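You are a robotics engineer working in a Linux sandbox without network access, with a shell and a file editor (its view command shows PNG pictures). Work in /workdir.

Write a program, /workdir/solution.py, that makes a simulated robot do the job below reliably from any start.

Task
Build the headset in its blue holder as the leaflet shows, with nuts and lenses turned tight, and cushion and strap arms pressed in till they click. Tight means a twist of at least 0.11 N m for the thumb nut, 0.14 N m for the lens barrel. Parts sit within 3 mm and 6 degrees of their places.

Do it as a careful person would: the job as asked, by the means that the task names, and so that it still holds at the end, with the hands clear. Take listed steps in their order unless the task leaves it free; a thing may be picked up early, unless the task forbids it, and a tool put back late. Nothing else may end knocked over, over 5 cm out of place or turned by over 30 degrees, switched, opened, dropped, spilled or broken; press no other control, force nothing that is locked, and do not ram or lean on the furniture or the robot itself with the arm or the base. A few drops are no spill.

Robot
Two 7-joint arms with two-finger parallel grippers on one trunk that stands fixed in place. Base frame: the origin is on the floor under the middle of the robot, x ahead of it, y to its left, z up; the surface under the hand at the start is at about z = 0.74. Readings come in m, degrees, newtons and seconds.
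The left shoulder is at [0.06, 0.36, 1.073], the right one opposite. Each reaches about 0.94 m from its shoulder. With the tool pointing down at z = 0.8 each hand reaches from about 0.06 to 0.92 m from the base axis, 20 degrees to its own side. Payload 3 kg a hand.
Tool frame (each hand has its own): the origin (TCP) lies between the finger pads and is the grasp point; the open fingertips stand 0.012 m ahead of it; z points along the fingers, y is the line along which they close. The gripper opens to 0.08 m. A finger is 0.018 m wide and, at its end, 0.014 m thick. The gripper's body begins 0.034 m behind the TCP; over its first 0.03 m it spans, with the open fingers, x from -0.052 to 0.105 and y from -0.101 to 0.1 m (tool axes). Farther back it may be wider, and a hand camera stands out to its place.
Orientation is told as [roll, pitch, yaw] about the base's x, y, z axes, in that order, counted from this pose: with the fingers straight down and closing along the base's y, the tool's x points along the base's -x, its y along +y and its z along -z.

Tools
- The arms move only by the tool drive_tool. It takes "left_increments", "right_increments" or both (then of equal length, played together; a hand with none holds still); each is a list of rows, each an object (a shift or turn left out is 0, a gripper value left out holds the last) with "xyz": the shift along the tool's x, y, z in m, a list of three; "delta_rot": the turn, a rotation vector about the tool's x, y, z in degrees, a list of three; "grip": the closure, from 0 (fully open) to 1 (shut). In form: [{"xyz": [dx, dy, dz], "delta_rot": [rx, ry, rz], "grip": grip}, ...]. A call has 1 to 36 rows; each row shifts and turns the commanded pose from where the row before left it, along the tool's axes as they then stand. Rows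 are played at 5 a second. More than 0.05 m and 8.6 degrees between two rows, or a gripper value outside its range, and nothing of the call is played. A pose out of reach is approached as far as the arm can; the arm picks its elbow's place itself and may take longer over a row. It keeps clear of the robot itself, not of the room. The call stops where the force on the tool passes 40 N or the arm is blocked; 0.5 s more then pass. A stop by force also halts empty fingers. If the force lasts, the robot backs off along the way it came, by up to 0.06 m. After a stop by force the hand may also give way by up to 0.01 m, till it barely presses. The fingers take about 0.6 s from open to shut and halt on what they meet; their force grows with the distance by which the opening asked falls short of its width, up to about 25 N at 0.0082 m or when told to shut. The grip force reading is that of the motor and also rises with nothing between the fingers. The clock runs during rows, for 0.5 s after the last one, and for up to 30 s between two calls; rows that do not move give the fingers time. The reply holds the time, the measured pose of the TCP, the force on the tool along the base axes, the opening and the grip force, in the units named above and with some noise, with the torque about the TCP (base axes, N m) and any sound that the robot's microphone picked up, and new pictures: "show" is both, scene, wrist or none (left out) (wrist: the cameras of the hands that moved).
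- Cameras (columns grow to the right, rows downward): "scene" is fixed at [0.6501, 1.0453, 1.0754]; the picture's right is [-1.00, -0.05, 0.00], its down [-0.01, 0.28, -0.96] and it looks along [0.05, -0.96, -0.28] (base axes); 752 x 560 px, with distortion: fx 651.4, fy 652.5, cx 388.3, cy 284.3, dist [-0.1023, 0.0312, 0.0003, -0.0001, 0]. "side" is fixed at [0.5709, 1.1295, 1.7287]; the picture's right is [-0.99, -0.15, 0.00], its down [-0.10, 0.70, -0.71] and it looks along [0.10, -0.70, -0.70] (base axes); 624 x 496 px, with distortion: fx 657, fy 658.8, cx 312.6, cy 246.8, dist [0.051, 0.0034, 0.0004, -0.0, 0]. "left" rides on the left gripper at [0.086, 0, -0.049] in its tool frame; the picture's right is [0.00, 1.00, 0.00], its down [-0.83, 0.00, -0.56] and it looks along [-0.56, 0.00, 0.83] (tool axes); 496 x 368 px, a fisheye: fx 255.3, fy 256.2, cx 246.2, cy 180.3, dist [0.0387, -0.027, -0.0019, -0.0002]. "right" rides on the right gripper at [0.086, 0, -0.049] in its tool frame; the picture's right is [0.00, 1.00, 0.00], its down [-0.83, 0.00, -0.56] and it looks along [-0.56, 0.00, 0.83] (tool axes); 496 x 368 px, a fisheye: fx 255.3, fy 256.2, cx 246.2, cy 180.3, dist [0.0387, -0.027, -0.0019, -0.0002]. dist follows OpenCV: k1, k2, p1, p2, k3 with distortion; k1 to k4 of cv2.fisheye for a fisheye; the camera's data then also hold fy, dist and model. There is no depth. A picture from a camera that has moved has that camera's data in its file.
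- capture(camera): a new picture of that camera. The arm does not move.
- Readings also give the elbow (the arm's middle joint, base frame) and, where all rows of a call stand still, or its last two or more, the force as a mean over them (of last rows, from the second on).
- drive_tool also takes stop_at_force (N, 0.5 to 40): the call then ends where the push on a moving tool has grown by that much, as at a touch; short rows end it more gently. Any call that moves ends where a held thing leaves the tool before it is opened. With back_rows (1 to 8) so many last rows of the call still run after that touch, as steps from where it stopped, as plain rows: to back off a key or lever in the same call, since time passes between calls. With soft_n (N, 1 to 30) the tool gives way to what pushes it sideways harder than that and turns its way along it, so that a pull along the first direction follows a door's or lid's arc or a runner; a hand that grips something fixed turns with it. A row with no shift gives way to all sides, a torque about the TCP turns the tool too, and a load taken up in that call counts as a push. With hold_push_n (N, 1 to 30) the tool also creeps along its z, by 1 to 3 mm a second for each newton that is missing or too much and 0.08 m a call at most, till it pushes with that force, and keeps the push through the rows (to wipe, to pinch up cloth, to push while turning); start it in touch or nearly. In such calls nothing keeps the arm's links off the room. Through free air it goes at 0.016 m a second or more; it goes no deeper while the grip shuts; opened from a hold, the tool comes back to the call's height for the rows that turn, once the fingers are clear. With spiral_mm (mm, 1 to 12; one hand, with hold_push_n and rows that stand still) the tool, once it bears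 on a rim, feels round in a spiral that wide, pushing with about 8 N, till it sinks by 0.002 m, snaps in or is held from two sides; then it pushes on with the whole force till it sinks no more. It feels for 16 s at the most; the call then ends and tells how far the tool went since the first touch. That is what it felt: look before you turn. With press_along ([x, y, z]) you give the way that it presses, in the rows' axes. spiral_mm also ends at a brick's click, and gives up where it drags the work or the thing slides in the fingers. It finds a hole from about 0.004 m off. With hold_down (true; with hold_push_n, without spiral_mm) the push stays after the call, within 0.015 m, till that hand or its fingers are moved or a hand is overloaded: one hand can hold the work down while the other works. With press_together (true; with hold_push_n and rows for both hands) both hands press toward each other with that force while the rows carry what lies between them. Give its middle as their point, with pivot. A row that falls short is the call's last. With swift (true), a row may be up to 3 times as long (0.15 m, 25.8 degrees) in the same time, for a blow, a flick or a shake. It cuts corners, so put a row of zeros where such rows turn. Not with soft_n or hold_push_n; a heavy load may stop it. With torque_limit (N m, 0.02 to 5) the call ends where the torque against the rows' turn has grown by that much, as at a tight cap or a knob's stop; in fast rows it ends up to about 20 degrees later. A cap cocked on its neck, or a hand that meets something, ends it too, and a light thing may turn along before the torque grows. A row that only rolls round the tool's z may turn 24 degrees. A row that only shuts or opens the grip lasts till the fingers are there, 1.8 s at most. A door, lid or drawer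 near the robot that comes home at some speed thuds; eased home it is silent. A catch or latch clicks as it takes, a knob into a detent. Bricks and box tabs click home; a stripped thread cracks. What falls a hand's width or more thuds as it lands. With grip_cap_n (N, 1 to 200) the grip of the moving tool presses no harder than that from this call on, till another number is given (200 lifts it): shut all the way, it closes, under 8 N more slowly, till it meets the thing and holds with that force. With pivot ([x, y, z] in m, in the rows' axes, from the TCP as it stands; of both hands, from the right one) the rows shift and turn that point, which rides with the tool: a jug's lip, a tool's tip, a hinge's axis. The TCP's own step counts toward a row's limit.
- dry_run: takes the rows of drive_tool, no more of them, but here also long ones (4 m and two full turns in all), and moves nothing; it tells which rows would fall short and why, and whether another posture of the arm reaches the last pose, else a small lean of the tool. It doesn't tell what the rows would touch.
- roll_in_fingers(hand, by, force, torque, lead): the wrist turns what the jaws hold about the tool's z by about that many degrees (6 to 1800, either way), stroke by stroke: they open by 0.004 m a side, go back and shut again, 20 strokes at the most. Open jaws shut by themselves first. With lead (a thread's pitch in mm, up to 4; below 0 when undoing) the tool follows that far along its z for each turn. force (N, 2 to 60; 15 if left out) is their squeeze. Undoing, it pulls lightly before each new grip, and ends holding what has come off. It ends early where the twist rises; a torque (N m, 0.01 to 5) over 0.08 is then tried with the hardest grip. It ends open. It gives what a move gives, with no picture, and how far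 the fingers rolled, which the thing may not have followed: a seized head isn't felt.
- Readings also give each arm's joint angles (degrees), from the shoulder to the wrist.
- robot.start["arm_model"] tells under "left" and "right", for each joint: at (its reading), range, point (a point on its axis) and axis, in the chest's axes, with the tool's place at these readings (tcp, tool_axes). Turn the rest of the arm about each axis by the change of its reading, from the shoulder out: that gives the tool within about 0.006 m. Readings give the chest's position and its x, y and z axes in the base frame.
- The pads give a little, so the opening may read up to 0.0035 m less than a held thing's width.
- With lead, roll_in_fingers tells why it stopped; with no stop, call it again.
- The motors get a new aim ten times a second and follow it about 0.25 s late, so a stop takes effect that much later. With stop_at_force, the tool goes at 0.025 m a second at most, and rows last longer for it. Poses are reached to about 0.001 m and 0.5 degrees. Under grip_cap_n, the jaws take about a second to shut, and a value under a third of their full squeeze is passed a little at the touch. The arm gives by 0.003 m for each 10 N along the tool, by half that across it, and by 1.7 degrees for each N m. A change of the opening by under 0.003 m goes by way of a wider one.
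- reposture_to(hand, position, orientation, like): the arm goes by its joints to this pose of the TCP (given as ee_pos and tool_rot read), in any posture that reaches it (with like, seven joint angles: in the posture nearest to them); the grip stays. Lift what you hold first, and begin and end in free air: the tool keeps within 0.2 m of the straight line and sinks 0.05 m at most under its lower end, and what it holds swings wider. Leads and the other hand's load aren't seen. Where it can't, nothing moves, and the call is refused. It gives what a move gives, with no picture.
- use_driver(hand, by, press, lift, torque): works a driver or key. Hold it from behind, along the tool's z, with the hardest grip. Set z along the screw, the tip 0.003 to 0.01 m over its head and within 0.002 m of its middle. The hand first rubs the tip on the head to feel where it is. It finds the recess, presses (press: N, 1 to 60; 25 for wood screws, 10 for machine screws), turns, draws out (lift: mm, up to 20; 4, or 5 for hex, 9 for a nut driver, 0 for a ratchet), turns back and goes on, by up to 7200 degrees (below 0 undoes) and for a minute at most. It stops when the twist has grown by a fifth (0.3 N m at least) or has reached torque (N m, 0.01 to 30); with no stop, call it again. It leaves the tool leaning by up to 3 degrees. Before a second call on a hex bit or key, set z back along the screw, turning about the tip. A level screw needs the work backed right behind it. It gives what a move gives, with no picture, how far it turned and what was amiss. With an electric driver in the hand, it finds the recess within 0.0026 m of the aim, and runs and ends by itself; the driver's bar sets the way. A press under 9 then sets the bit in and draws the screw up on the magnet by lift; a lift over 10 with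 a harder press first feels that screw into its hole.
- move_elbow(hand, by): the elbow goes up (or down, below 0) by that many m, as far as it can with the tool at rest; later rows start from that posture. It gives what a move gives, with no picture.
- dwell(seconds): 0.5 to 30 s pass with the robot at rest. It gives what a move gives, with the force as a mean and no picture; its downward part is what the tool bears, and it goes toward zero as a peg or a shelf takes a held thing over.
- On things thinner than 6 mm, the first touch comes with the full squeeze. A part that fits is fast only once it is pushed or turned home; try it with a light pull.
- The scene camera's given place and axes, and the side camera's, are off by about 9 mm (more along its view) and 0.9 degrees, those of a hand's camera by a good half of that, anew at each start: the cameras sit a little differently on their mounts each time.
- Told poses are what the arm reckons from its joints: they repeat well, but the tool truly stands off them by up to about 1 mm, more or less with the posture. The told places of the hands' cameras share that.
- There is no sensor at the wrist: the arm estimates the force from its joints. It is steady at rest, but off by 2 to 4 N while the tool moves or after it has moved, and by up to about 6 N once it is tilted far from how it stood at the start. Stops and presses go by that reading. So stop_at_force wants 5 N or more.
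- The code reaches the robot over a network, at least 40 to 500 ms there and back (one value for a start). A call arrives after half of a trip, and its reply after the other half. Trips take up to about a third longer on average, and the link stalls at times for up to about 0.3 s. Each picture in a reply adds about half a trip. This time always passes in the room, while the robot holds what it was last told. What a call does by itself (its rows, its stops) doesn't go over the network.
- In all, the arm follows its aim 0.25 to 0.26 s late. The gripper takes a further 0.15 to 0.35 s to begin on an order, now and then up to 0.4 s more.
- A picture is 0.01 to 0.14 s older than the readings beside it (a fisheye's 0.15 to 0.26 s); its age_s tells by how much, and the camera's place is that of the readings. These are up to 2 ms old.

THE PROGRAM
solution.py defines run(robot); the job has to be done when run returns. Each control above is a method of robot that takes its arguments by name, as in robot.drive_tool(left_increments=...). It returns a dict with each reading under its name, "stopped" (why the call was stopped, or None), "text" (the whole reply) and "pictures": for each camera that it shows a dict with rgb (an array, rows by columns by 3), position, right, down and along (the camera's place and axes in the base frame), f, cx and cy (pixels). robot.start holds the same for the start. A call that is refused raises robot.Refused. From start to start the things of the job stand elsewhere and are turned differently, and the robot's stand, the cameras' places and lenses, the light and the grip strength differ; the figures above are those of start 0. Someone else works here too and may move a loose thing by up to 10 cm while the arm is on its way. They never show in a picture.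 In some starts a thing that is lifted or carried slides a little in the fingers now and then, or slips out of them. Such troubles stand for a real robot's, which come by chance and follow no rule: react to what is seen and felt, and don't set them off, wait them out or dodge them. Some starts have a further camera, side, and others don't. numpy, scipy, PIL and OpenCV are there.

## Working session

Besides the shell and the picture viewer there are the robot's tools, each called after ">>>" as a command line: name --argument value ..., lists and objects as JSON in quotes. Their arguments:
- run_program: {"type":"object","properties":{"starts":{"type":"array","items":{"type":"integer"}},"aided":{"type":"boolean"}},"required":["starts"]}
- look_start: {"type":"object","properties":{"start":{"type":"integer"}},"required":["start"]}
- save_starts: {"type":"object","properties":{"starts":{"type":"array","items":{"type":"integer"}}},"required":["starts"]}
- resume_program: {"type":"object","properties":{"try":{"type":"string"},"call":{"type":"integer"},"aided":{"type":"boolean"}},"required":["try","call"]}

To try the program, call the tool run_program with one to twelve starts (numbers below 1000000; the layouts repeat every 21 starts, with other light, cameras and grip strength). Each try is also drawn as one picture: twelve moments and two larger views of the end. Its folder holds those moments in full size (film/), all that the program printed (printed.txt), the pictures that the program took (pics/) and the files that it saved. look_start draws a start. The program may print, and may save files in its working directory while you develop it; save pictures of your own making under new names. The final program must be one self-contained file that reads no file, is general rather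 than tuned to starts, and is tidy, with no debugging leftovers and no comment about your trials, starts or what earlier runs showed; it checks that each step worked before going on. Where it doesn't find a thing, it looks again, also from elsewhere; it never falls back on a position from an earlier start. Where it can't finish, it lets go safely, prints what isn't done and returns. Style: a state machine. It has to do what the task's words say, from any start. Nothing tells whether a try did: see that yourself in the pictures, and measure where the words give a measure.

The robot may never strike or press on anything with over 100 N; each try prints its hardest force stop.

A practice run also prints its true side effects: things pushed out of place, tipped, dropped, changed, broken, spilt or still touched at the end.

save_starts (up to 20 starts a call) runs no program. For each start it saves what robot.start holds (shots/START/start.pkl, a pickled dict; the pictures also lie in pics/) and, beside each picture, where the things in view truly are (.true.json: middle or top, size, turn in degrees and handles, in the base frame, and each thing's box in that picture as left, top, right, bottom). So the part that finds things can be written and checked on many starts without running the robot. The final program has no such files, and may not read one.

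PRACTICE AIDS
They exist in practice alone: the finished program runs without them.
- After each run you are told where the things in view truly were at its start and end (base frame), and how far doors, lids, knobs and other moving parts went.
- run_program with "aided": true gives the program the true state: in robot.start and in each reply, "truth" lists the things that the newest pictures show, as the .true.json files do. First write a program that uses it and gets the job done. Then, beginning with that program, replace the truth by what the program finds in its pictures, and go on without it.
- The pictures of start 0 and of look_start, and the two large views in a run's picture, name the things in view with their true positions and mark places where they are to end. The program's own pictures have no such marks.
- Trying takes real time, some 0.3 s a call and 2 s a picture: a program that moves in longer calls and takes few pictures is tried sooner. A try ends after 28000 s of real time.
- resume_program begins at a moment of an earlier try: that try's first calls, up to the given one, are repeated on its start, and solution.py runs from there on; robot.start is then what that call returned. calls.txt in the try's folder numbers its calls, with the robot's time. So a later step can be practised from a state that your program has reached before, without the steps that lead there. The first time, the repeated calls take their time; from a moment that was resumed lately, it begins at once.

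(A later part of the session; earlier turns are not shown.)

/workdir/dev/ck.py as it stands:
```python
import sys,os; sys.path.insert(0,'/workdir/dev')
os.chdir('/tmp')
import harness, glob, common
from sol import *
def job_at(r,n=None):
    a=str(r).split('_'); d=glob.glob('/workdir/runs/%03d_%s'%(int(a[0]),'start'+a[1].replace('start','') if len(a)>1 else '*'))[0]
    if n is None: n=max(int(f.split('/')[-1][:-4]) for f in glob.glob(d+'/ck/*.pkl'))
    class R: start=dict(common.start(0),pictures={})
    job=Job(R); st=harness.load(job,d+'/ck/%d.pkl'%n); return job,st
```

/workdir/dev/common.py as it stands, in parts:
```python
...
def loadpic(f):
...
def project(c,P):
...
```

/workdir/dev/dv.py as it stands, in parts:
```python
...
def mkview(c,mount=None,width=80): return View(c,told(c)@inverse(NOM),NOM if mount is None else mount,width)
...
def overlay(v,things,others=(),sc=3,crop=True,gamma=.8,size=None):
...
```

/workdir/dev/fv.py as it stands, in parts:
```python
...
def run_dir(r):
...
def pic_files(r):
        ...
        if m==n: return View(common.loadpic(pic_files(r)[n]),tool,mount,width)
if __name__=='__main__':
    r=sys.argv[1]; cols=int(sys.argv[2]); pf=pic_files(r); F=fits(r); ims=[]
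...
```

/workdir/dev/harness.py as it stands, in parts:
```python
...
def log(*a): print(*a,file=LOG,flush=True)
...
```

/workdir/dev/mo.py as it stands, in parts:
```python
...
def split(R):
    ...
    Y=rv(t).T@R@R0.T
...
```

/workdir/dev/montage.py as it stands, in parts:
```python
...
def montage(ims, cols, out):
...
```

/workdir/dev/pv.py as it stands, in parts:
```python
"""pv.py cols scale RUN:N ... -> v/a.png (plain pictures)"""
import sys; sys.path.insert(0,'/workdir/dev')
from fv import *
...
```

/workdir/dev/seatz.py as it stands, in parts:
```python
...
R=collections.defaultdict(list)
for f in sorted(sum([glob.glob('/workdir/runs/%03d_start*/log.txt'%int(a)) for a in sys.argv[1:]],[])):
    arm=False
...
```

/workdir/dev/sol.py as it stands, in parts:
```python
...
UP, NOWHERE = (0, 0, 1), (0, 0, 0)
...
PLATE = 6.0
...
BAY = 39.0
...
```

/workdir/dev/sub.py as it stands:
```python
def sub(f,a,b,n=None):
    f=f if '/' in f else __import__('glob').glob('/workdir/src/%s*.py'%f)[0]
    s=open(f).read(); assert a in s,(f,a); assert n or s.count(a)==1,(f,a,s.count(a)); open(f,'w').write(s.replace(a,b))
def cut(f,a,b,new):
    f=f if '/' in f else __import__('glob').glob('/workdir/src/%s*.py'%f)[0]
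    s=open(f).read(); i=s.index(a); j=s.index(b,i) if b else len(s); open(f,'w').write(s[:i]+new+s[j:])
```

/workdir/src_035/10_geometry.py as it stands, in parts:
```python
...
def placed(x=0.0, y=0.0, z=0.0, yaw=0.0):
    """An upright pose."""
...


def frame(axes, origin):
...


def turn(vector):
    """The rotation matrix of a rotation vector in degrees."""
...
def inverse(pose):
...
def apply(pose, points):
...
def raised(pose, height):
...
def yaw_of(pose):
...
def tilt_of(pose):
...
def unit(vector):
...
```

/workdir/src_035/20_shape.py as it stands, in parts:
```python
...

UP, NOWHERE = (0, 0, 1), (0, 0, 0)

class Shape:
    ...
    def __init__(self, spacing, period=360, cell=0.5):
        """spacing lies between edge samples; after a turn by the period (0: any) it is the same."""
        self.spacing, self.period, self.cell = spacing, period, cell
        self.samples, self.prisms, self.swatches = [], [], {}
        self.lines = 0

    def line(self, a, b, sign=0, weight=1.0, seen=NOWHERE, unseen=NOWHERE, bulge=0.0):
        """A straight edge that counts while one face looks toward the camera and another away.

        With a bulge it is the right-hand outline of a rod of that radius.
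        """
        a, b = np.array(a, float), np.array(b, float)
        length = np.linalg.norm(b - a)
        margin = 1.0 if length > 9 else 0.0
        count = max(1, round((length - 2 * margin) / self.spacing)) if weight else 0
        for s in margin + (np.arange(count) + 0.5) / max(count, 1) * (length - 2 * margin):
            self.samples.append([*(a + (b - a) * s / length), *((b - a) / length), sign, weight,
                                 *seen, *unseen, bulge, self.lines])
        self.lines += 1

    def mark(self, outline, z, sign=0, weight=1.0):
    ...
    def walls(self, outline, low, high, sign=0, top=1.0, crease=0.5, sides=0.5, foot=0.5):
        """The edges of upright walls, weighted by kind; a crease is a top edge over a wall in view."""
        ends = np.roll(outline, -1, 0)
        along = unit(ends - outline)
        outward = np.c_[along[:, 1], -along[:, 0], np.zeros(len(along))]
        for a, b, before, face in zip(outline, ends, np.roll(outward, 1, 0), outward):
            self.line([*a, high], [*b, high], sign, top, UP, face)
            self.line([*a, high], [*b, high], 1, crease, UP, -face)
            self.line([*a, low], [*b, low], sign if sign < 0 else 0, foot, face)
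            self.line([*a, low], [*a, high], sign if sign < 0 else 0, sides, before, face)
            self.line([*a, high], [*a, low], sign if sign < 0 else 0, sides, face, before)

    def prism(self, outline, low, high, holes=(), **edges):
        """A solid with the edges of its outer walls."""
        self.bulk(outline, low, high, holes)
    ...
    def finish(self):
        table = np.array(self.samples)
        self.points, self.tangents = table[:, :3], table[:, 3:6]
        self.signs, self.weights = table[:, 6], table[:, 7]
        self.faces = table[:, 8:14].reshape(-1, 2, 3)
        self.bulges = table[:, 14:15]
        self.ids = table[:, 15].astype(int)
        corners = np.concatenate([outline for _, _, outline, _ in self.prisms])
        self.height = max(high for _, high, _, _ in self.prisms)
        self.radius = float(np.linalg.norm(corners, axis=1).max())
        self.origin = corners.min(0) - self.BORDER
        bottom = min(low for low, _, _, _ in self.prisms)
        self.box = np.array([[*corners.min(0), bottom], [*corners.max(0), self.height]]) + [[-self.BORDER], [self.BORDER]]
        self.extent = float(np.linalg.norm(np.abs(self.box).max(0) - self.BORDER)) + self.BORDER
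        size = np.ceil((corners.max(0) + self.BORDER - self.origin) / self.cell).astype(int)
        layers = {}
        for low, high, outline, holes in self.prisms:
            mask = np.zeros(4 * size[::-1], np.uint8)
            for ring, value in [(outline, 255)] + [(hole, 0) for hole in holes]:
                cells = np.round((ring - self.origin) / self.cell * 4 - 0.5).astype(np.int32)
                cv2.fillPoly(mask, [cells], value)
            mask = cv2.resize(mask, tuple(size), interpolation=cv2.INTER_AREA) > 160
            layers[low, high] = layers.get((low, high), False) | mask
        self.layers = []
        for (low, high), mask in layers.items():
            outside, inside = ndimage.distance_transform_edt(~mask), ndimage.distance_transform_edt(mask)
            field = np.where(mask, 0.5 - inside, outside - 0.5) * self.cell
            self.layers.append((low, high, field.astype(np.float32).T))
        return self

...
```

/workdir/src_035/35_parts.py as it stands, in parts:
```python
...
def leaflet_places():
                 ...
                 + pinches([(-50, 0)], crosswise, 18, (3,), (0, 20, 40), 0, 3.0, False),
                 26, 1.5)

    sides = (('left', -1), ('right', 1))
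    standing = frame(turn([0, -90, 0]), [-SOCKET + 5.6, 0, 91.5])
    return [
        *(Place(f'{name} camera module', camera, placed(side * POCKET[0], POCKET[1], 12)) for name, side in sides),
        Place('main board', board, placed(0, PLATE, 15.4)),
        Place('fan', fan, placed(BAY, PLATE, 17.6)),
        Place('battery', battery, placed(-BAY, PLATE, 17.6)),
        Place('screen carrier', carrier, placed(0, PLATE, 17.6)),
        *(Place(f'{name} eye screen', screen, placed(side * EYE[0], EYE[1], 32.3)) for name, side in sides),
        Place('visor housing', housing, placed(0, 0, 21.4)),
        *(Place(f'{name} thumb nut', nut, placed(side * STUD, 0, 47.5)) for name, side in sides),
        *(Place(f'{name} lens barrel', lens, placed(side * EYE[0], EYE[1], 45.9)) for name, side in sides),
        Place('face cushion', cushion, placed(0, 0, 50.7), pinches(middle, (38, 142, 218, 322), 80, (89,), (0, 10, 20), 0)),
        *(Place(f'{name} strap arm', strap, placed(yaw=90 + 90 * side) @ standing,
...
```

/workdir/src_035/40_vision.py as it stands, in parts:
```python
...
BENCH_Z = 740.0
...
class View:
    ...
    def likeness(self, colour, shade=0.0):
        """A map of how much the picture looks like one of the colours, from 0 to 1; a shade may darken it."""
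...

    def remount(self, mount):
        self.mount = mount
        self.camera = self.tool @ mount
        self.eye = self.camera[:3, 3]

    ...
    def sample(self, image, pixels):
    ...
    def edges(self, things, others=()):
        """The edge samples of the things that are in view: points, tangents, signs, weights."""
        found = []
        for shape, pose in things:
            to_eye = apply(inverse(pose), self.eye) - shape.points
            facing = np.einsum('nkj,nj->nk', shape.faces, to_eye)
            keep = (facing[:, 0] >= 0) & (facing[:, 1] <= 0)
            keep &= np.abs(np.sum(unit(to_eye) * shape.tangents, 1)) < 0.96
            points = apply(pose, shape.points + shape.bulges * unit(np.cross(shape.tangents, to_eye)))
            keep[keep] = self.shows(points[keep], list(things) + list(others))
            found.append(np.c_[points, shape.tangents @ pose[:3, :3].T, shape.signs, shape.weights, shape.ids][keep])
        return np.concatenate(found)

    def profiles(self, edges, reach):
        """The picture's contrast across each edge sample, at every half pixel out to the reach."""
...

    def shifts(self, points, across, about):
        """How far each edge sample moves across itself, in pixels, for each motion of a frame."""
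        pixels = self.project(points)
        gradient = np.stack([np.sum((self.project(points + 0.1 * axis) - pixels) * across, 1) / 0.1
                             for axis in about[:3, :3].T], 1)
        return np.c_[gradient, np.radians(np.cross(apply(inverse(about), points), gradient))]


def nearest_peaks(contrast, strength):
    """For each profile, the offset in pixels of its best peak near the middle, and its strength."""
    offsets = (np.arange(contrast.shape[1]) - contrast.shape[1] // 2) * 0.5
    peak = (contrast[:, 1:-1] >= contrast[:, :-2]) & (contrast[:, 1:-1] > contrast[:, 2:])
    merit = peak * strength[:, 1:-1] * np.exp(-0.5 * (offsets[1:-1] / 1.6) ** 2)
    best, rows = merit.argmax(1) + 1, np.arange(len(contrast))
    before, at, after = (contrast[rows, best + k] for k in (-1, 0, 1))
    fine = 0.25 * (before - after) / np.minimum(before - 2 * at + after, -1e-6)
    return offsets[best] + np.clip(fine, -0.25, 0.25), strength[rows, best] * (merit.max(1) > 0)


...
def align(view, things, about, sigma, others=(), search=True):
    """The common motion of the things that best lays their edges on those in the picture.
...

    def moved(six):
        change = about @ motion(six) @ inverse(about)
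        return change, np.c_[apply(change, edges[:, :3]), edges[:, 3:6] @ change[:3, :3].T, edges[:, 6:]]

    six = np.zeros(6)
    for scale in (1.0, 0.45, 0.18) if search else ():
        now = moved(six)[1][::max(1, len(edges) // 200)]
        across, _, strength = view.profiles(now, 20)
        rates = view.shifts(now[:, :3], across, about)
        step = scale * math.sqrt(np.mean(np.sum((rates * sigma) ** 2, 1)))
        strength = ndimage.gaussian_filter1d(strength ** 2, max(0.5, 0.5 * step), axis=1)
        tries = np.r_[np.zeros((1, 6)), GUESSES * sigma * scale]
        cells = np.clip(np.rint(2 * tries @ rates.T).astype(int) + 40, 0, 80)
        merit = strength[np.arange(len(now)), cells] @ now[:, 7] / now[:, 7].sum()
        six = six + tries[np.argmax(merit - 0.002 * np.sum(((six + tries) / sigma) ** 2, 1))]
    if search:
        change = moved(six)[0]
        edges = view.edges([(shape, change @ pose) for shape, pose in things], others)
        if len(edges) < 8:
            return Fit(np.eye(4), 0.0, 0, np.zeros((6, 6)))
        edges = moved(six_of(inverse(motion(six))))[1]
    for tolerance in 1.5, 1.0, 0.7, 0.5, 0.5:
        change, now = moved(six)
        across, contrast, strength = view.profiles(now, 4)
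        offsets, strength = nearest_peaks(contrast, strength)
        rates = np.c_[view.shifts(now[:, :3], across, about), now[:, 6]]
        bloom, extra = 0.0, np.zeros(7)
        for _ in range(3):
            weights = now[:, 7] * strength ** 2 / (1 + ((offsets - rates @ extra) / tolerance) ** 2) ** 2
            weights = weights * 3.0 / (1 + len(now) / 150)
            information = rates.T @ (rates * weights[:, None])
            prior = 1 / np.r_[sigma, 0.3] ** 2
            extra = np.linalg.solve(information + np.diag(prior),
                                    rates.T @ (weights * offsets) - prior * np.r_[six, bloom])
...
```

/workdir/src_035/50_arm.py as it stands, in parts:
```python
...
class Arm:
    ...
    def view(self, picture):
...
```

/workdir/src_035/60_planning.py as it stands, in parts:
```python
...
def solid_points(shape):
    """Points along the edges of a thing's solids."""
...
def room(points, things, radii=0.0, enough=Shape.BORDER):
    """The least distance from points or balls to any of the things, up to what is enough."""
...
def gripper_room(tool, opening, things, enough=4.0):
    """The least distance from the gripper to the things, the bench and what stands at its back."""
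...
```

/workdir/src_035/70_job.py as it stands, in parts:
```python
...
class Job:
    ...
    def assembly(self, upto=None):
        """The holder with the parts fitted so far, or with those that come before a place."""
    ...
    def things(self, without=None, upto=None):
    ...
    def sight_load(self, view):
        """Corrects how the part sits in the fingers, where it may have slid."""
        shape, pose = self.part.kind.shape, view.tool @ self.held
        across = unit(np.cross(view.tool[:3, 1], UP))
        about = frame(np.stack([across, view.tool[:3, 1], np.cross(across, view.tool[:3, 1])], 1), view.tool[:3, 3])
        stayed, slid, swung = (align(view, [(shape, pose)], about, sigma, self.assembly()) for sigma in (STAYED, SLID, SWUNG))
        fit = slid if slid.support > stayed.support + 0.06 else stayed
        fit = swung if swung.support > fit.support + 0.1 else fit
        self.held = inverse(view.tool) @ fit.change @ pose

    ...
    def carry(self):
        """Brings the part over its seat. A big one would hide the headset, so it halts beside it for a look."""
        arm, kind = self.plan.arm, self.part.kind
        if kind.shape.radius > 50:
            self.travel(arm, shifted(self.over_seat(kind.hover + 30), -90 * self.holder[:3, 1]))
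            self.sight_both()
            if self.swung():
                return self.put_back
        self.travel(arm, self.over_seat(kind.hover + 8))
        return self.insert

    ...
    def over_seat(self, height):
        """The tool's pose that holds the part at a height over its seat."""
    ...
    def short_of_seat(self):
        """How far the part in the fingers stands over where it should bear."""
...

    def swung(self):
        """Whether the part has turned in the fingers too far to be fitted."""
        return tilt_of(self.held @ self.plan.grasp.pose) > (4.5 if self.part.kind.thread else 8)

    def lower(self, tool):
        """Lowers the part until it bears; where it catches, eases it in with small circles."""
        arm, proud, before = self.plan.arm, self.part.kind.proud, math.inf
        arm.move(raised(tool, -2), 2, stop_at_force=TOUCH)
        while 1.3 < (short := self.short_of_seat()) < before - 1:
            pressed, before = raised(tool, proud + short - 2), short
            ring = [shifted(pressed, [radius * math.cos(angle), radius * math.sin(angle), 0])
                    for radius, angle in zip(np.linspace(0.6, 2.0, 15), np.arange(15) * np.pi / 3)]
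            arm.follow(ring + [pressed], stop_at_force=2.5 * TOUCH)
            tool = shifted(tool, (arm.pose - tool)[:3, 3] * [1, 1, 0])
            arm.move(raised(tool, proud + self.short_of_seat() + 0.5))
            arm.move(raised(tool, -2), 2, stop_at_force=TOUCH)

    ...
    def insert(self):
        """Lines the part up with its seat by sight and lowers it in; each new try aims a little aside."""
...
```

```bash
cd /workdir; cat > /tmp/e1.py <<'E'
import sys; sys.path.insert(0,'/workdir/dev')
from sub import *
# small fixes
sub('35',"placed(BAY, PLATE, 17.6))","placed(BAY, PLATE, 17.9))")
sub('70',"""        fit = slid if slid.support > stayed.support + 0.06 else stayed
""","""        fit = slid if slid.support > stayed.support + (0.06 if self.short_of_seat() > 1.3 else 0.12) else stayed
""")
cut('70',"    def swung(self):","    def lower(",'''    def ill_held(self):
        """Whether the part has turned or slid in the fingers too far to be fitted."""
        arm, kind = self.plan.arm, self.part.kind
        return (tilt_of(self.held @ self.plan.grasp.pose) > (4.5 if kind.thread else 8)
                or gripper_room(self.over_seat(kind.proud), arm.width, self.assembly()) < -1.5)

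''')
sub('70',"self.swung()","self.ill_held()",2)
# edges: no line numbers, edges of tipped things
sub('20',"        self.lines = 0\n","")
sub('20',"""[*(a + (b - a) * s / length), *((b - a) / length), sign, weight,
                                 *seen, *unseen, bulge, self.lines])
        self.lines += 1
""","""[*(a + (b - a) * s / length), *((b - a) / length), sign, weight, *seen, *unseen, bulge])
""")
sub('20',"        self.ids = table[:, 15].astype(int)\n","")
sub('20',"""            self.line([*a, high], [*a, low], sign if sign < 0 else 0, sides, face, before)
""","""            self.line([*a, high], [*a, low], sign if sign < 0 else 0, sides, face, before)
            self.line([*b, high], [*a, high], sign if sign < 0 else 0, sides, face, UP)
            self.line([*b, low], [*a, low], sign if sign < 0 else 0, sides, UNDER, face)
""")
sub('20',"sign if sign < 0 else 0","min(sign, 0)",5)
sub('20',"UP, NOWHERE = (0, 0, 1), (0, 0, 0)","UP, UNDER, NOWHERE = (0, 0, 1), (0, 0, -1), (0, 0, 0)")
sub('20',"""        self.extent = float(""","""        self.middle = self.box.mean(0)
        self.extent = float(""")
sub('40',"shape.signs, shape.weights, shape.ids][keep])","shape.signs, shape.weights][keep])")
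cut('40',"    def shifts(self, points","def nearest_peaks",'''    def measure(self, edges, reach, about):
        """How far each edge sample moves across itself, in pixels, for each motion of a frame; and its profiles."""
        across, contrast, strength = self.profiles(edges, reach)
        points = edges[:, :3]
        pixels = self.project(points)
        gradient = np.stack([np.sum((self.project(points + 0.1 * axis) - pixels) * across, 1) / 0.1
                             for axis in about[:3, :3].T], 1)
        return np.c_[gradient, np.radians(np.cross(apply(inverse(about), points), gradient))], contrast, strength


class Views(list):
    """Several views that serve as one. Each edge sample ends with the number of its view."""

    def edges(self, things, others=()):
        found = [view.edges(things, others) for view in self]
        return np.concatenate([np.c_[edges, np.full(len(edges), number)] for number, edges in enumerate(found)])

    def measure(self, edges, reach, about):
        found = [self[int(number)].measure(edges[edges[:, -1] == number], reach, about) for number in np.unique(edges[:, -1])]
        return [np.concatenate(arrays) for arrays in zip(*found)]

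    def colour_match(self, shape, pose, others=(), fitted=False):
        return float(np.mean([view.colour_match(shape, pose, others, fitted) for view in self]))


''')
sub('40',"""        across, _, strength = view.profiles(now, 20)
        rates = view.shifts(now[:, :3], across, about)
""","""        rates, _, strength = view.measure(now, 20, about)
""")
sub('40',"""        across, contrast, strength = view.profiles(now, 4)
""","""        rates, contrast, strength = view.measure(now, 4, about)
""")
sub('40',"rates = np.c_[view.shifts(now[:, :3], across, about), now[:, 6]]","rates = np.c_[rates, now[:, 6]]")
E
python3 /tmp/e1.py; dev/build.sh; cat dev/build.sh; sed -n 1,40p dev/common.py; python3 dev/pv.py 4 0.75 35_44:349 35_57:354 35_59:157 35_60:241 35_60:428 35_61:97 35_62:80 35_62:82
```

```text
#!/bin/bash
cd /workdir; python3 - <<'P'
import glob
parts=[open(f).read().strip('\n') for f in sorted(glob.glob('src/*.py'))]
open('/workdir/dev/sol.py','w').write('\n\n\n'.join(parts)+'\n')
P
import json,pickle,glob,cv2
import numpy as np
def things(s):
    seen={}
    for f in sorted(glob.glob(f'/workdir/shots/{s}/pics/*.true.json')):
        for t in json.load(open(f))['things']: seen[(t['name'],tuple(t['centre']))]=t
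    return list(seen.values())
def start(s): return pickle.load(open(f'/workdir/shots/{s}/start.pkl','rb'))
def loadpic(f):
    c=json.load(open(f[:-4]+'.json')); c={k:(np.array(v) if isinstance(v,list) else v) for k,v in c.items()}
    c['rgb']=cv2.imread(f)[:,:,::-1].copy(); return c
def project(c,P):
    P=np.asarray(P,float); R=np.stack([c['right'],c['down'],c['along']]); q=(P-c['position'])@R.T
    d=c['dist']
    if c['model']=='fisheye':
        r=np.hypot(q[...,0],q[...,1]); th=np.arctan2(r,q[...,2]); t2=th*th
        s=th*(1+t2*(d[0]+t2*(d[1]+t2*(d[2]+t2*d[3]))))/np.maximum(r,1e-12)
        x,y=q[...,0]*s,q[...,1]*s
    else:
        x,y=q[...,0]/q[...,2],q[...,1]/q[...,2]; r2=x*x+y*y; k=1+r2*(d[0]+r2*d[1]); x,y=x*k,y*k
    return np.stack([c['f']*x+c['cx'],c['fy']*y+c['cy']],-1)
def ortho(c,x0,x1,y0,y1,z,res):
    xs=np.arange(x1,x0,-res); ys=np.arange(y1,y0,-res)
    X,Y=np.meshgrid(xs,ys,indexing='ij'); uv=project(c,np.stack([X,Y,np.full_like(X,z)],-1)).astype(np.float32)
    return cv2.remap(c['rgb'],uv[...,0],uv[...,1],cv2.INTER_CUBIC),X,Y
from scipy.spatial.transform import Rotation as Rot
def rays(c,uv):
    x=(uv[...,0]-c['cx'])/c['f']; y=(uv[...,1]-c['cy'])/c['fy']; td=np.hypot(x,y); th=td.copy(); d=c['dist']
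    for _ in range(8):
        t2=th*th; th=td/(1+t2*(d[0]+t2*(d[1]+t2*(d[2]+t2*d[3]))))
    s=np.sin(th)/np.maximum(td,1e-12)
    return np.stack([x*s,y*s,np.cos(th)],-1)
def corrected(c,x):
    R=np.stack([c['right'],c['down'],c['along']],1); u,_,vt=np.linalg.svd(R); R=u@vt
    R2=R@Rot.from_rotvec(x[3:6]).as_matrix()
    return dict(c,position=c['position']+R@x[:3],right=R2[:,0],down=R2[:,1],along=R2[:,2])
def Rc(c): return np.stack([c['right'],c['down'],c['along']],1)
```

View /workdir/v/a.png

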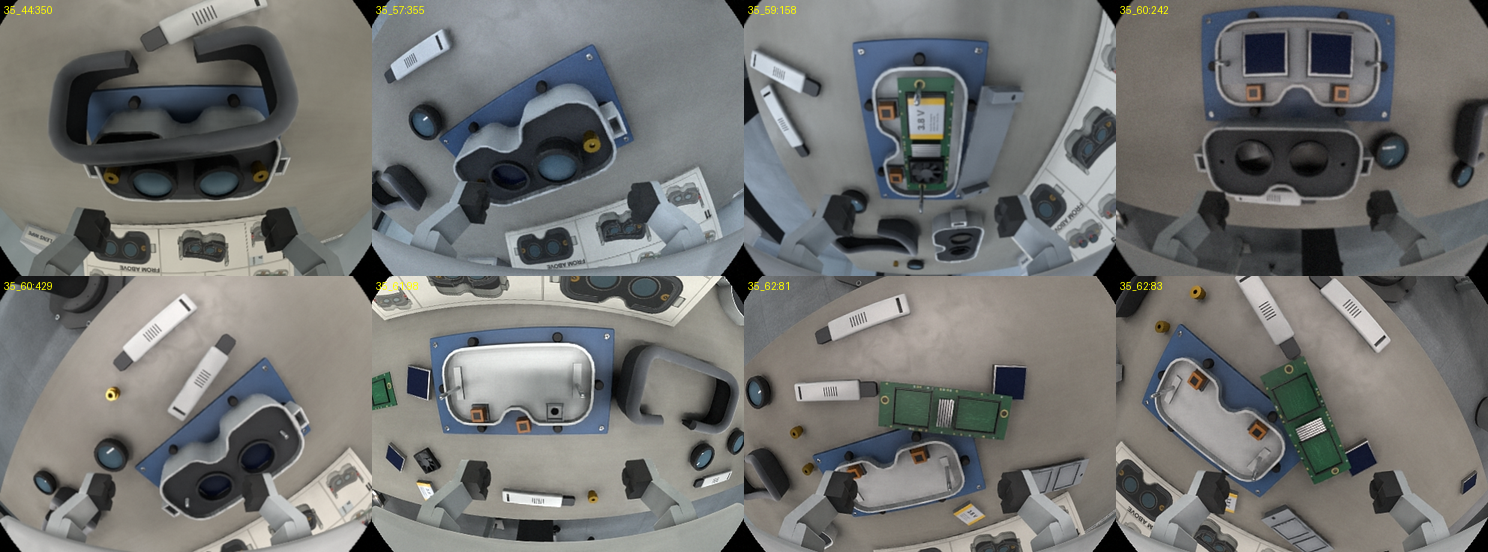

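```bash
cd /workdir; cat >> src/40_vision.py <<'E'


def lowest_point(shape, pose):
    return apply(pose, solid_points(shape))[:, 2].min()


def resting(shape, spin):
    """The pose of a thing that is turned by a rotation vector and lies with its middle over the origin."""
    pose = frame(turn(spin), -turn(spin) @ shape.middle)
    return raised(pose, -lowest_point(shape, pose))


def colour_clues(views, shape, rest, spot, reach, count):
    """The poses near a spot where the views show a thing's colours best, at any height and lean from a pose of rest."""
    random, floor = np.random.default_rng(0), BENCH_Z + apply(rest, shape.middle)[2]

    def attitudes(guesses):
        lean, yaw = (Rotation.from_rotvec(guesses[:, 3:] * axes, degrees=True) for axes in ((1, 1, 0), UP))
        return (lean * yaw).as_matrix() @ rest[:3, :3]

    def match(guesses):
        axes, logs = attitudes(guesses).transpose(0, 2, 1), []
        for (colour, points), view in itertools.product(shape.swatches.items(), views):
            image = 1 - 0.7 * view.likeness(next(iter(shape.swatches)), 0.3) if colour == 'bench' else view.likeness(colour, 0.3)
            there = guesses[:, None, :3] + (points - shape.middle) @ axes
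            logs.append(np.log(view.sample(image, view.project(there)).mean(1) + 0.1))
        over, lean = guesses[:, 2] - floor, np.hypot(guesses[:, 3], guesses[:, 4])
        return np.mean(logs, 0) - np.abs(over) * np.where(over < 0, 0.02, 0.001) - 0.002 * lean

    guesses = random.uniform(-1, 1, (30000, 6)) * [reach, reach, 1, 1, 1, 180] + [*spot[:2], 0, 0, 0, 0]
    guesses[:, 2] = floor + 70 * random.random(len(guesses)) ** 2
    guesses[:, 3:5] *= 60 * random.random((len(guesses), 1)) ** 2
    guesses = guesses[np.argsort(-match(guesses))[:200]]
    for scale in 1, 0.7, 0.5, 0.3, 0.2:
        tries = guesses[:, None] + scale * random.normal(size=(200, 30, 6)) * [6, 6, 8, 10, 10, 10] * (np.arange(30) > 0)[:, None]
        merits = match(tries.reshape(-1, 6)).reshape(200, 30)
        guesses = tries[np.arange(200), merits.argmax(1)][np.argsort(-merits.max(1))]
    clues = []
    for guess, axes in zip(guesses, attitudes(guesses)):
        if len(clues) < count and all(math.dist(guess[:2], clue[:2, 3]) > 8 + shape.radius / 6 for clue in clues):
            clues.append(frame(axes, guess[:3]))
    return clues
E
dev/build.sh; cat > dev/fall.py <<'E'
import sys,time; sys.path.insert(0,'/workdir/dev')
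from fv import *
from ck import job_at
CASES=[('35_44',348),('35_57',353),('35_59',156),('35_60',240),('35_60',427),('35_61',96),('35_62',79),('35_57',368),('35_60',229),('35_60',416),('35_61',59)]
def case(r,n,k=3):
    job,st=job_at(r,n); pf=pic_files(r); arm=job.plan.arm; ns=sorted(m for m in pf if m>n and arm.hand in pf[m])[:k]
    vs=[mkview(common.loadpic(pf[m]),arm.mount) for m in ns]
    for v in vs: v.covers=arm.covers
    L=open(run_dir(r)+'/log.txt').read(); t=L[L.index('@%d\n'%n):]; t=t[t.index('TRUE'):].split('\n')[0]
    return job,Views(vs),t
if __name__=='__main__':
  for r,n in CASES:
    job,vs,t=case(r,n); sh=job.part.kind.shape; t0=time.time()
    print(r,n,t,'last',job.part.pose[:3,3])
    for c in colour_clues(vs,sh,resting(sh,(0,0,0)),job.part.pose[:3,3],130,4): print('   ',c[:3,3],'yaw %.0f tilt %.0f'%(yaw_of(c),tilt_of(c)))
    print('   %.1fs'%(time.time()-t0))
E
python3 dev/fall.py
```

```text
35_44 348 TRUE face cushion [0.682, 0.035, 0.79] yaw -83.0 tilt 48 [0.737, 0.844] last [758.94  50.62 822.27]
    [692.69  36.89 776.02] yaw -82 tilt 6
    [696.95   6.15 765.45] yaw -82 tilt 21
    [681.96  67.91 765.48] yaw -85 tilt 11
    [715.08  80.33 769.21] yaw -129 tilt 49
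   0.7s
35_57 353 TRUE lens barrel [0.768, 0.083, 0.799] yaw -135.0 tilt 0 [0.788, 0.81] last [767.72  82.82 808.12]
    [768.02  83.37 796.33] yaw 11 tilt 1
    [779.03  77.92 785.25] yaw 143 tilt 22
    [663.49 -54.64 750.42] yaw -121 tilt 4
    [779.46  90.05 785.98] yaw 177 tilt 33
   0.5s
35_59 156 TRUE screen carrier [0.842, 0.044, 0.758] yaw -95.0 tilt 158 [0.738, 0.777] last [767.25  50.55 813.83]
    [837.18  47.11 752.37] yaw 89 tilt 10
    [834.04  21.88 749.38] yaw -86 tilt 8
    [838.92  74.89 757.7 ] yaw 84 tilt 7
    [814.12  42.57 763.39] yaw -94 tilt 14
   0.7s
35_60 240 TRUE visor housing [0.647, 0.119, 0.761] yaw -91.0 tilt 5 [0.74, 0.782] last [670.71  98.66 814.62]
    [647.83 115.75 760.93] yaw -93 tilt 5
    [665.28 135.7  761.33] yaw 119 tilt 7
    [666.31  90.65 762.75] yaw 33 tilt 15
    [644.32 180.01 765.68] yaw 124 tilt 37
   0.7s
35_60 427 TRUE thumb nut [0.598, 0.045, 0.748] yaw 141.0 tilt 180 [0.74, 0.757] last [680.66  86.81 778.39]
    [601.03  43.9  748.76] yaw -63 tilt 7
    [601.6   54.49 748.84] yaw 14 tilt 63
    [672.77 189.89 748.91] yaw 22 tilt 1
    [674.96 200.51 748.61] yaw -88 tilt 0
   0.4s
35_61 96 TRUE camera module [0.711, -0.058, 0.756] yaw -172.0 tilt 0 [0.748, 0.764] last [727.13 -96.73 774.09]
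    [723.61   2.13 748.27] yaw 148 tilt 3
    [732.09  -6.26 767.54] yaw -131 tilt 1
    [710.5  -57.39 749.08] yaw 51 tilt 2
    [738.45 -15.55 785.2 ] yaw 16 tilt 7
   0.4s
35_62 79 TRUE main board [0.686, 0.092, 0.755] yaw -114.0 tilt 7 [0.74, 0.77] last [682.27  71.96 774.61]
    [688.72  95.02 750.25] yaw -115 tilt 2
    [674.37  76.   755.09] yaw 68 tilt 3
    [697.   117.18 746.23] yaw -119 tilt 15
    [719.38 143.69 756.11] yaw 39 tilt 36
   0.7s
35_57 368 TRUE lens barrel [0.661, -0.058, 0.751] yaw 106.0 tilt 0 [0.74, 0.761] last [678.7  -34.65 807.44]
    [660.3  -58.73 751.77] yaw 102 tilt 4
    [648.59 -50.68 753.98] yaw 86 tilt 44
    [775.3   94.36 788.24] yaw -56 tilt 14
    [761.62  76.62 803.95] yaw -25 tilt 6
   0.6s
35_60 229 TRUE visor housing [0.838, -0.16, 0.757] yaw -88.0 tilt 0 [0.74, 0.774] last [789.73 -82.48 814.31]
    [ 839.65 -163.    757.02] yaw -90 tilt 1
    [ 844.18 -196.82  763.26] yaw -99 tilt 27
    [ 866.26 -179.92  756.42] yaw 55 tilt 2
    [ 811.06 -185.36  760.23] yaw -40 tilt 6
   0.7s
35_60 416 TRUE thumb nut [0.613, 0.014, 0.748] yaw -130.0 tilt 0 [0.74, 0.757] last [662.26  67.34 765.78]
    [610.35  13.62 749.21] yaw 67 tilt 1
    [604.27  21.52 751.49] yaw -26 tilt 67
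    [812.98 -30.01 756.24] yaw -45 tilt 1
    [801.22 -30.39 758.7 ] yaw -4 tilt 0
   0.4s
35_61 59 TRUE camera module [0.819, 0.283, 0.748] yaw 27.0 tilt 0 [0.74, 0.756] last [793.87 199.56 766.19]
    [820.67 284.07 747.59] yaw -62 tilt 5
    [832.21 290.19 754.73] yaw 0 tilt 82
    [823.85 272.41 747.63] yaw 46 tilt 24
    [836.1  281.08 769.49] yaw -57 tilt 31
   0.3s
```

```bash
cd /workdir; cat > /tmp/e2.py <<'E'
import sys; sys.path.insert(0,'/workdir/dev')
from sub import *
sub('40',"    def remount(self, mount):",'''    @functools.cached_property
    def slants(self):
        """A blurred map of the edges in the picture, as the products of their normals' parts."""
        logs = np.log(self.smooth.mean(-1) + 0.01)
        x, y = cv2.Sobel(logs, -1, 1, 0), cv2.Sobel(logs, -1, 0, 1)
        return cv2.GaussianBlur(np.dstack([x * x, 2 * x * y, y * y]) / (x * x + y * y + 0.4)[..., None], (0, 0), 1.8)

    def rough_match(self, shape, axes, origins):
        """For many poses of a thing at once, how well its colours and its edges show, as a logarithm."""
        def pixels(points):
            return self.project(origins[:, None] + points @ axes.transpose(0, 2, 1))

        colours = [self.sample(self.likeness(colour, 0.3), pixels(np.array(points))).mean(1)
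                   for colour, points in shape.swatches.items() if colour != 'bench']
        some = np.random.default_rng(0).choice(len(shape.points), 120, p=shape.weights / shape.weights.sum())
        points, faces = shape.points[some], shape.faces[some]
        facing = np.einsum('npj,pkj->npk', (self.eye - origins)[:, None] @ axes - points, faces)
        seen, there = (facing[..., 0] >= 0) & (facing[..., 1] <= 0), pixels(points)
        x, y = np.moveaxis(unit(pixels(points + shape.tangents[some]) - there), -1, 0)
        edges = np.sum(self.sample(self.slants, there) * np.dstack([y * y, -x * y, x * x]), -1)
        return np.log(np.add(colours, 0.1)).mean(0) + np.log(np.sum(edges * seen, 1) / (seen.sum(1) + 1) + 0.05)

    def remount(self, mount):''')
cut('40',"def colour_clues(",None,'''def clues(views, shape, rest, spot, reach, twins):
    """The poses near a spot, at any height and lean from a pose of rest, that the views roughly bear out."""
    random, floor = np.random.default_rng(0), BENCH_Z + apply(rest, shape.middle)[2]

    def poses(guesses):
        lean, yaw = (Rotation.from_rotvec(guesses[:, 3:] * axes, degrees=True) for axes in ((1, 1, 0), UP))
        axes = (lean * yaw).as_matrix() @ rest[:3, :3]
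        return axes, guesses[:, :3] - axes @ shape.middle

    def merits(guesses):
        over, lean = guesses[:, 2] - floor, np.hypot(guesses[:, 3], guesses[:, 4])
        taken = sum(np.linalg.norm(guesses[:, :2] - twin[:2], axis=1) < 18 for twin in twins)
        match = np.mean([view.rough_match(shape, *poses(guesses)) for view in views], 0)
        return match - taken - np.abs(over) * np.where(over < 0, 0.03, 0.001) - 0.002 * lean

    guesses = random.uniform(-1, 1, (15000, 6)) * [reach, reach, 0, 1, 1, 180] + [*spot[:2], floor, 0, 0, 0]
    guesses[:, 2:5] += np.c_[70 * random.random(len(guesses)) ** 2, guesses[:, 3:5] * 60 * random.random((len(guesses), 1)) ** 2]
    guesses = guesses[np.argsort(-merits(guesses))]
    swing = min(20, 400 / shape.radius)
    for kept, scale in (300, 1), (200, 0.8), (120, 0.6), (80, 0.4), (60, 0.3), (40, 0.2), (40, 0.1):
        steps = scale * random.normal(size=(kept, 6000 // kept, 6)) * [6, 6, 8, swing, swing, swing]
        steps[:, 0] = 0
        tries = guesses[:kept, None] + steps
        found = merits(tries.reshape(-1, 6)).reshape(kept, -1)
        guesses = tries[np.arange(kept), found.argmax(1)][np.argsort(-found.max(1))]
    distinct = []
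    for guess in guesses:
        if all(math.dist(guess[:3], other[:3]) > 8 for other in distinct):
            distinct.append(guess)
    return [frame(axes, origin) for axes, origin in zip(*poses(np.array(distinct[:4])))]
''')
E
python3 /tmp/e2.py; dev/build.sh; python3 - <<'E'
s=open('/workdir/dev/fall.py').read()
i=s.index("    for c in colour_clues"); j=s.index("    print('   %.1fs'")
s=s[:i]+"""    oth=job.things(job.part); tw=[apply(p,sh.middle) for s,p in oth if s is sh]
    for c in clues(vs,sh,resting(sh,(0,0,0)),job.part.pose[:3,3],130,tw):
        about=frame(np.eye(3),apply(c,sh.middle)); fit=align(vs,[(sh,c)],about,(3,3,3,4,4,4),oth); p=fit.change@c
        print('   ',apply(c,sh.middle).round(),'yaw %.0f tilt %.0f'%(yaw_of(c),tilt_of(c)),'->',apply(p,sh.middle).round(1),'yaw %.0f tilt %.0f'%(yaw_of(p),tilt_of(p)),'sup %.2f n%d col %.2f'%(fit.support,fit.count,vs.colour_match(sh,p,oth,True)),'room %.1f low %.1f'%(room(apply(p,solid_points(sh)),oth),lowest_point(sh,p)-740))
"""+s[j:]
open('/workdir/dev/fall.py','w').write(s)
E
python3 dev/fall.py
```

```text
35_44 348 TRUE face cushion [0.682, 0.035, 0.79] yaw -83.0 tilt 48 [0.737, 0.844] last [758.94  50.62 822.27]
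    [687.  44. 767.] yaw 98 tilt 19 -> [691.1  41.7 772.6] yaw 98 tilt 22 sup 0.18 n765 col 0.71 room -4.7 low -11.1
    [692.  31. 779.] yaw -80 tilt 5 -> [696.3  34.8 782.6] yaw -81 tilt 4 sup 0.19 n687 col 0.69 room -2.3 low 13.6
    [686.  38. 775.] yaw 98 tilt 23 -> [688.7  38.1 783.2] yaw 98 tilt 26 sup 0.19 n845 col 0.75 room -1.7 low -2.9
    [688.  29. 771.] yaw 96 tilt 14 -> [692.5  29.8 775.7] yaw 96 tilt 21 sup 0.17 n830 col 0.73 room -1.5 low -4.6
   7.2s
35_57 353 TRUE lens barrel [0.768, 0.083, 0.799] yaw -135.0 tilt 0 [0.788, 0.81] last [767.72  82.82 808.12]
    [766.  85. 798.] yaw 114 tilt 3 -> [767.7  83.1 797.6] yaw 114 tilt 1 sup 0.40 n401 col 0.85 room 1.2 low 46.6
    [772.  81. 793.] yaw -22 tilt 3 -> [768.6  82.9 796.8] yaw -22 tilt 1 sup 0.39 n399 col 0.85 room 0.1 low 45.6
   7.0s
35_59 156 TRUE screen carrier [0.842, 0.044, 0.758] yaw -95.0 tilt 158 [0.738, 0.777] last [767.25  50.55 813.83]
    [833.  43. 752.] yaw -86 tilt 21 -> [830.1  43.3 754.8] yaw -87 tilt 14 sup 0.24 n1021 col 0.85 room -2.3 low -8.9
    [828. -18. 750.] yaw -78 tilt 40 -> [828.1 -19.  751.3] yaw -78 tilt 41 sup 0.31 n376 col 0.58 room -2.9 low -49.5
    [835.  35. 749.] yaw -88 tilt 14 -> [837.9  38.  748.5] yaw -94 tilt 21 sup 0.26 n944 col 0.81 room -2.6 low -8.1
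    [833.  22. 749.] yaw -81 tilt 25 -> [831.7  21.7 750.7] yaw -86 tilt 16 sup 0.26 n954 col 0.79 room -2.8 low -18.1
   7.3s
35_60 240 TRUE visor housing [0.647, 0.119, 0.761] yaw -91.0 tilt 5 [0.74, 0.782] last [670.71  98.66 814.62]
    [646. 118. 758.] yaw -91 tilt 3 -> [647.6 117.5 760.6] yaw -91 tilt 5 sup 0.58 n2061 col 0.91 room 0.2 low -0.3
    [645. 116. 767.] yaw -90 tilt 8 -> [647.7 117.5 761. ] yaw -91 tilt 5 sup 0.58 n2011 col 0.90 room -0.1 low -0.1
    [638. 118. 757.] yaw -102 tilt 3 -> [647.3 117.5 760.3] yaw -91 tilt 4 sup 0.57 n1969 col 0.90 room -0.1 low -0.2
    [656. 116. 760.] yaw 79 tilt 4 -> [659.1 116.  760.6] yaw 80 tilt 6 sup 0.22 n2000 col 0.64 room -2.4 low -2.1
   7.8s
35_60 427 TRUE thumb nut [0.598, 0.045, 0.748] yaw 141.0 tilt 180 [0.74, 0.757] last [680.66  86.81 778.39]
    [602.  44. 749.] yaw 98 tilt 10 -> [599.9  44.1 747.6] yaw 98 tilt 10 sup 0.45 n213 col 0.51 room 22.6 low -1.9
    [594.  48. 749.] yaw 37 tilt 37 -> [595.1  47.1 749.8] yaw 37 tilt 35 sup 0.39 n194 col 0.48 room 16.7 low -0.7
   6.7s
35_61 96 TRUE camera module [0.711, -0.058, 0.756] yaw -172.0 tilt 0 [0.748, 0.764] last [727.13 -96.73 774.09]
    [710. -57. 749.] yaw 8 tilt 1 -> [710.8 -57.6 751.2] yaw 8 tilt 1 sup 0.78 n210 col 0.75 room -2.6 low 3.4
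    [741. -18. 791.] yaw -90 tilt 8 -> [740.  -17.7 789.2] yaw -88 tilt 11 sup 0.60 n276 col 0.77 room 12.0 low 39.5
    [714. -59. 757.] yaw -81 tilt 1 -> [713.1 -58.6 756. ] yaw -82 tilt 1 sup 0.78 n264 col 0.75 room 1.2 low 8.1
    [718. -61. 768.] yaw -83 tilt 1 -> [716.4 -60.1 763. ] yaw -85 tilt 3 sup 0.70 n264 col 0.75 room -1.2 low 14.7
   6.8s
35_62 79 TRUE main board [0.686, 0.092, 0.755] yaw -114.0 tilt 7 [0.74, 0.77] last [682.27  71.96 774.61]
    [685.  92. 753.] yaw -114 tilt 8 -> [685.2  92.5 753. ] yaw -114 tilt 7 sup 0.70 n1220 col 0.96 room -0.2 low -1.8
    [686. 100. 764.] yaw -118 tilt 11 -> [686.   96.4 759.4] yaw -116 tilt 5 sup 0.40 n1185 col 0.96 room -2.1 low 6.7
    [693. 107. 746.] yaw -117 tilt 15 -> [695.2 108.7 744.8] yaw -118 tilt 16 sup 0.33 n1118 col 0.87 room -2.8 low -22.6
   6.9s
35_57 368 TRUE lens barrel [0.661, -0.058, 0.751] yaw 106.0 tilt 0 [0.74, 0.761] last [678.7  -34.65 807.44]
    [661. -59. 751.] yaw 100 tilt 8 -> [661.2 -58.9 750.8] yaw 100 tilt 6 sup 0.43 n370 col 0.78 room 7.5 low -2.0
   6.6s
35_60 229 TRUE visor housing [0.838, -0.16, 0.757] yaw -88.0 tilt 0 [0.74, 0.774] last [789.73 -82.48 814.31]
    [ 839. -160.  757.] yaw -88 tilt 2 -> [ 838.6 -160.7  756.7] yaw -88 tilt 1 sup 0.43 n1772 col 0.69 room 31.2 low -0.8
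    [ 841. -172.  764.] yaw -92 tilt 13 -> [ 840.  -168.9  762.3] yaw -90 tilt 9 sup 0.22 n1764 col 0.66 room 29.8 low -9.9
    [ 838. -160.  767.] yaw 93 tilt 8 -> [ 838.4 -160.8  765.8] yaw 92 tilt 7 sup 0.26 n1620 col 0.53 room 30.2 low -2.3
    [ 839. -149.  757.] yaw 94 tilt 10 -> [ 838.8 -153.7  757.4] yaw 94 tilt 6 sup 0.23 n1707 col 0.61 room 28.3 low -9.6
   7.4s
35_60 416 TRUE thumb nut [0.613, 0.014, 0.748] yaw -130.0 tilt 0 [0.74, 0.757] last [662.26  67.34 765.78]
    [611.  13. 749.] yaw -173 tilt 2 -> [612.8  13.3 747.6] yaw -173 tilt 1 sup 0.68 n216 col 0.74 room 22.0 low -1.1
   6.4s
35_61 59 TRUE camera module [0.819, 0.283, 0.748] yaw 27.0 tilt 0 [0.74, 0.756] last [793.87 199.56 766.19]
    [820. 284. 748.] yaw 27 tilt 7 -> [819.2 284.1 745.8] yaw 26 tilt 5 sup 0.56 n253 col 0.56 room 11.2 low -2.6
   6.5s
```

```bash
cd /workdir; cat > /tmp/t.py <<'E'
import sys; sys.path.insert(0,'/workdir/dev')
from fall import *
job,vs,t=case('35_44',348); sh=job.part.kind.shape; oth=job.things(job.part)
print(sh.middle, sh.radius)
best=[]
for s in (48,-48):
  for yaw in (-83,-90,-76):
    ax=turn([0,0,yaw])@turn([s,0,0]); c=frame(ax,np.array([682,35,790])-ax@sh.middle)
    fit=align(vs,[(sh,c)],frame(np.eye(3),apply(c,sh.middle)),(6,6,6,6,6,6),oth); p=fit.change@c
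    print(s,yaw,apply(p,sh.middle),tilt_of(p),fit.support,[v.rough_match(sh,p[None,:3,:3],p[None,:3,3]) for v in vs],lowest_point(sh,p),room(apply(p,solid_points(sh)),oth)); best.append((fit.support,p))
p=max(best,key=lambda b:b[0])[1]
for c in clues(vs,sh,resting(sh,(0,0,0)),job.part.pose[:3,3],130,[])[:2]: print([v.rough_match(sh,c[None,:3,:3],c[None,:3,3]) for v in vs])
montage([overlay(v,[(sh,p)],oth,size=(500,400)) for v in vs],3,'/workdir/v/a.png')
E
python3 /tmp/t.py
```

```text
[ 0.  0. 24.] 93.93200770901453
48 -83 [685.32  34.95 787.35] 48.12256060762518 0.4997979016536677 [array([-1.14]), array([-1.13]), array([-1.11])] 735.8945765056144 -0.42416069588330174
48 -90 [685.34  34.95 787.35] 48.12874969136661 0.4985063021445063 [array([-1.14]), array([-1.13]), array([-1.11])] 735.8991370457011 -0.4112167549235437
48 -76 [685.33  34.96 787.36] 48.12556435383718 0.49833233943223526 [array([-1.14]), array([-1.13]), array([-1.11])] 735.9057561856102 -0.40876527333989543
-48 -83 [687.68  34.5  791.38] 45.73229988020843 0.19764615061300636 [array([-1.99]), array([-1.63]), array([-2.])] 735.2002810402131 -5.75
-48 -90 [690.89  35.26 785.58] 48.02775951076068 0.2076359516948299 [array([-1.95]), array([-1.73]), array([-1.87])] 732.9798261295028 -5.25
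-48 -76 [686.57  33.17 786.69] 49.96912388916733 0.19328658249590744 [array([-2.28]), array([-2.33]), array([-2.22])] 732.6641326475121 -5.75
[array([-1.21]), array([-1.18]), array([-1.19])]
[array([-1.26]), array([-1.26]), array([-1.21])]
```

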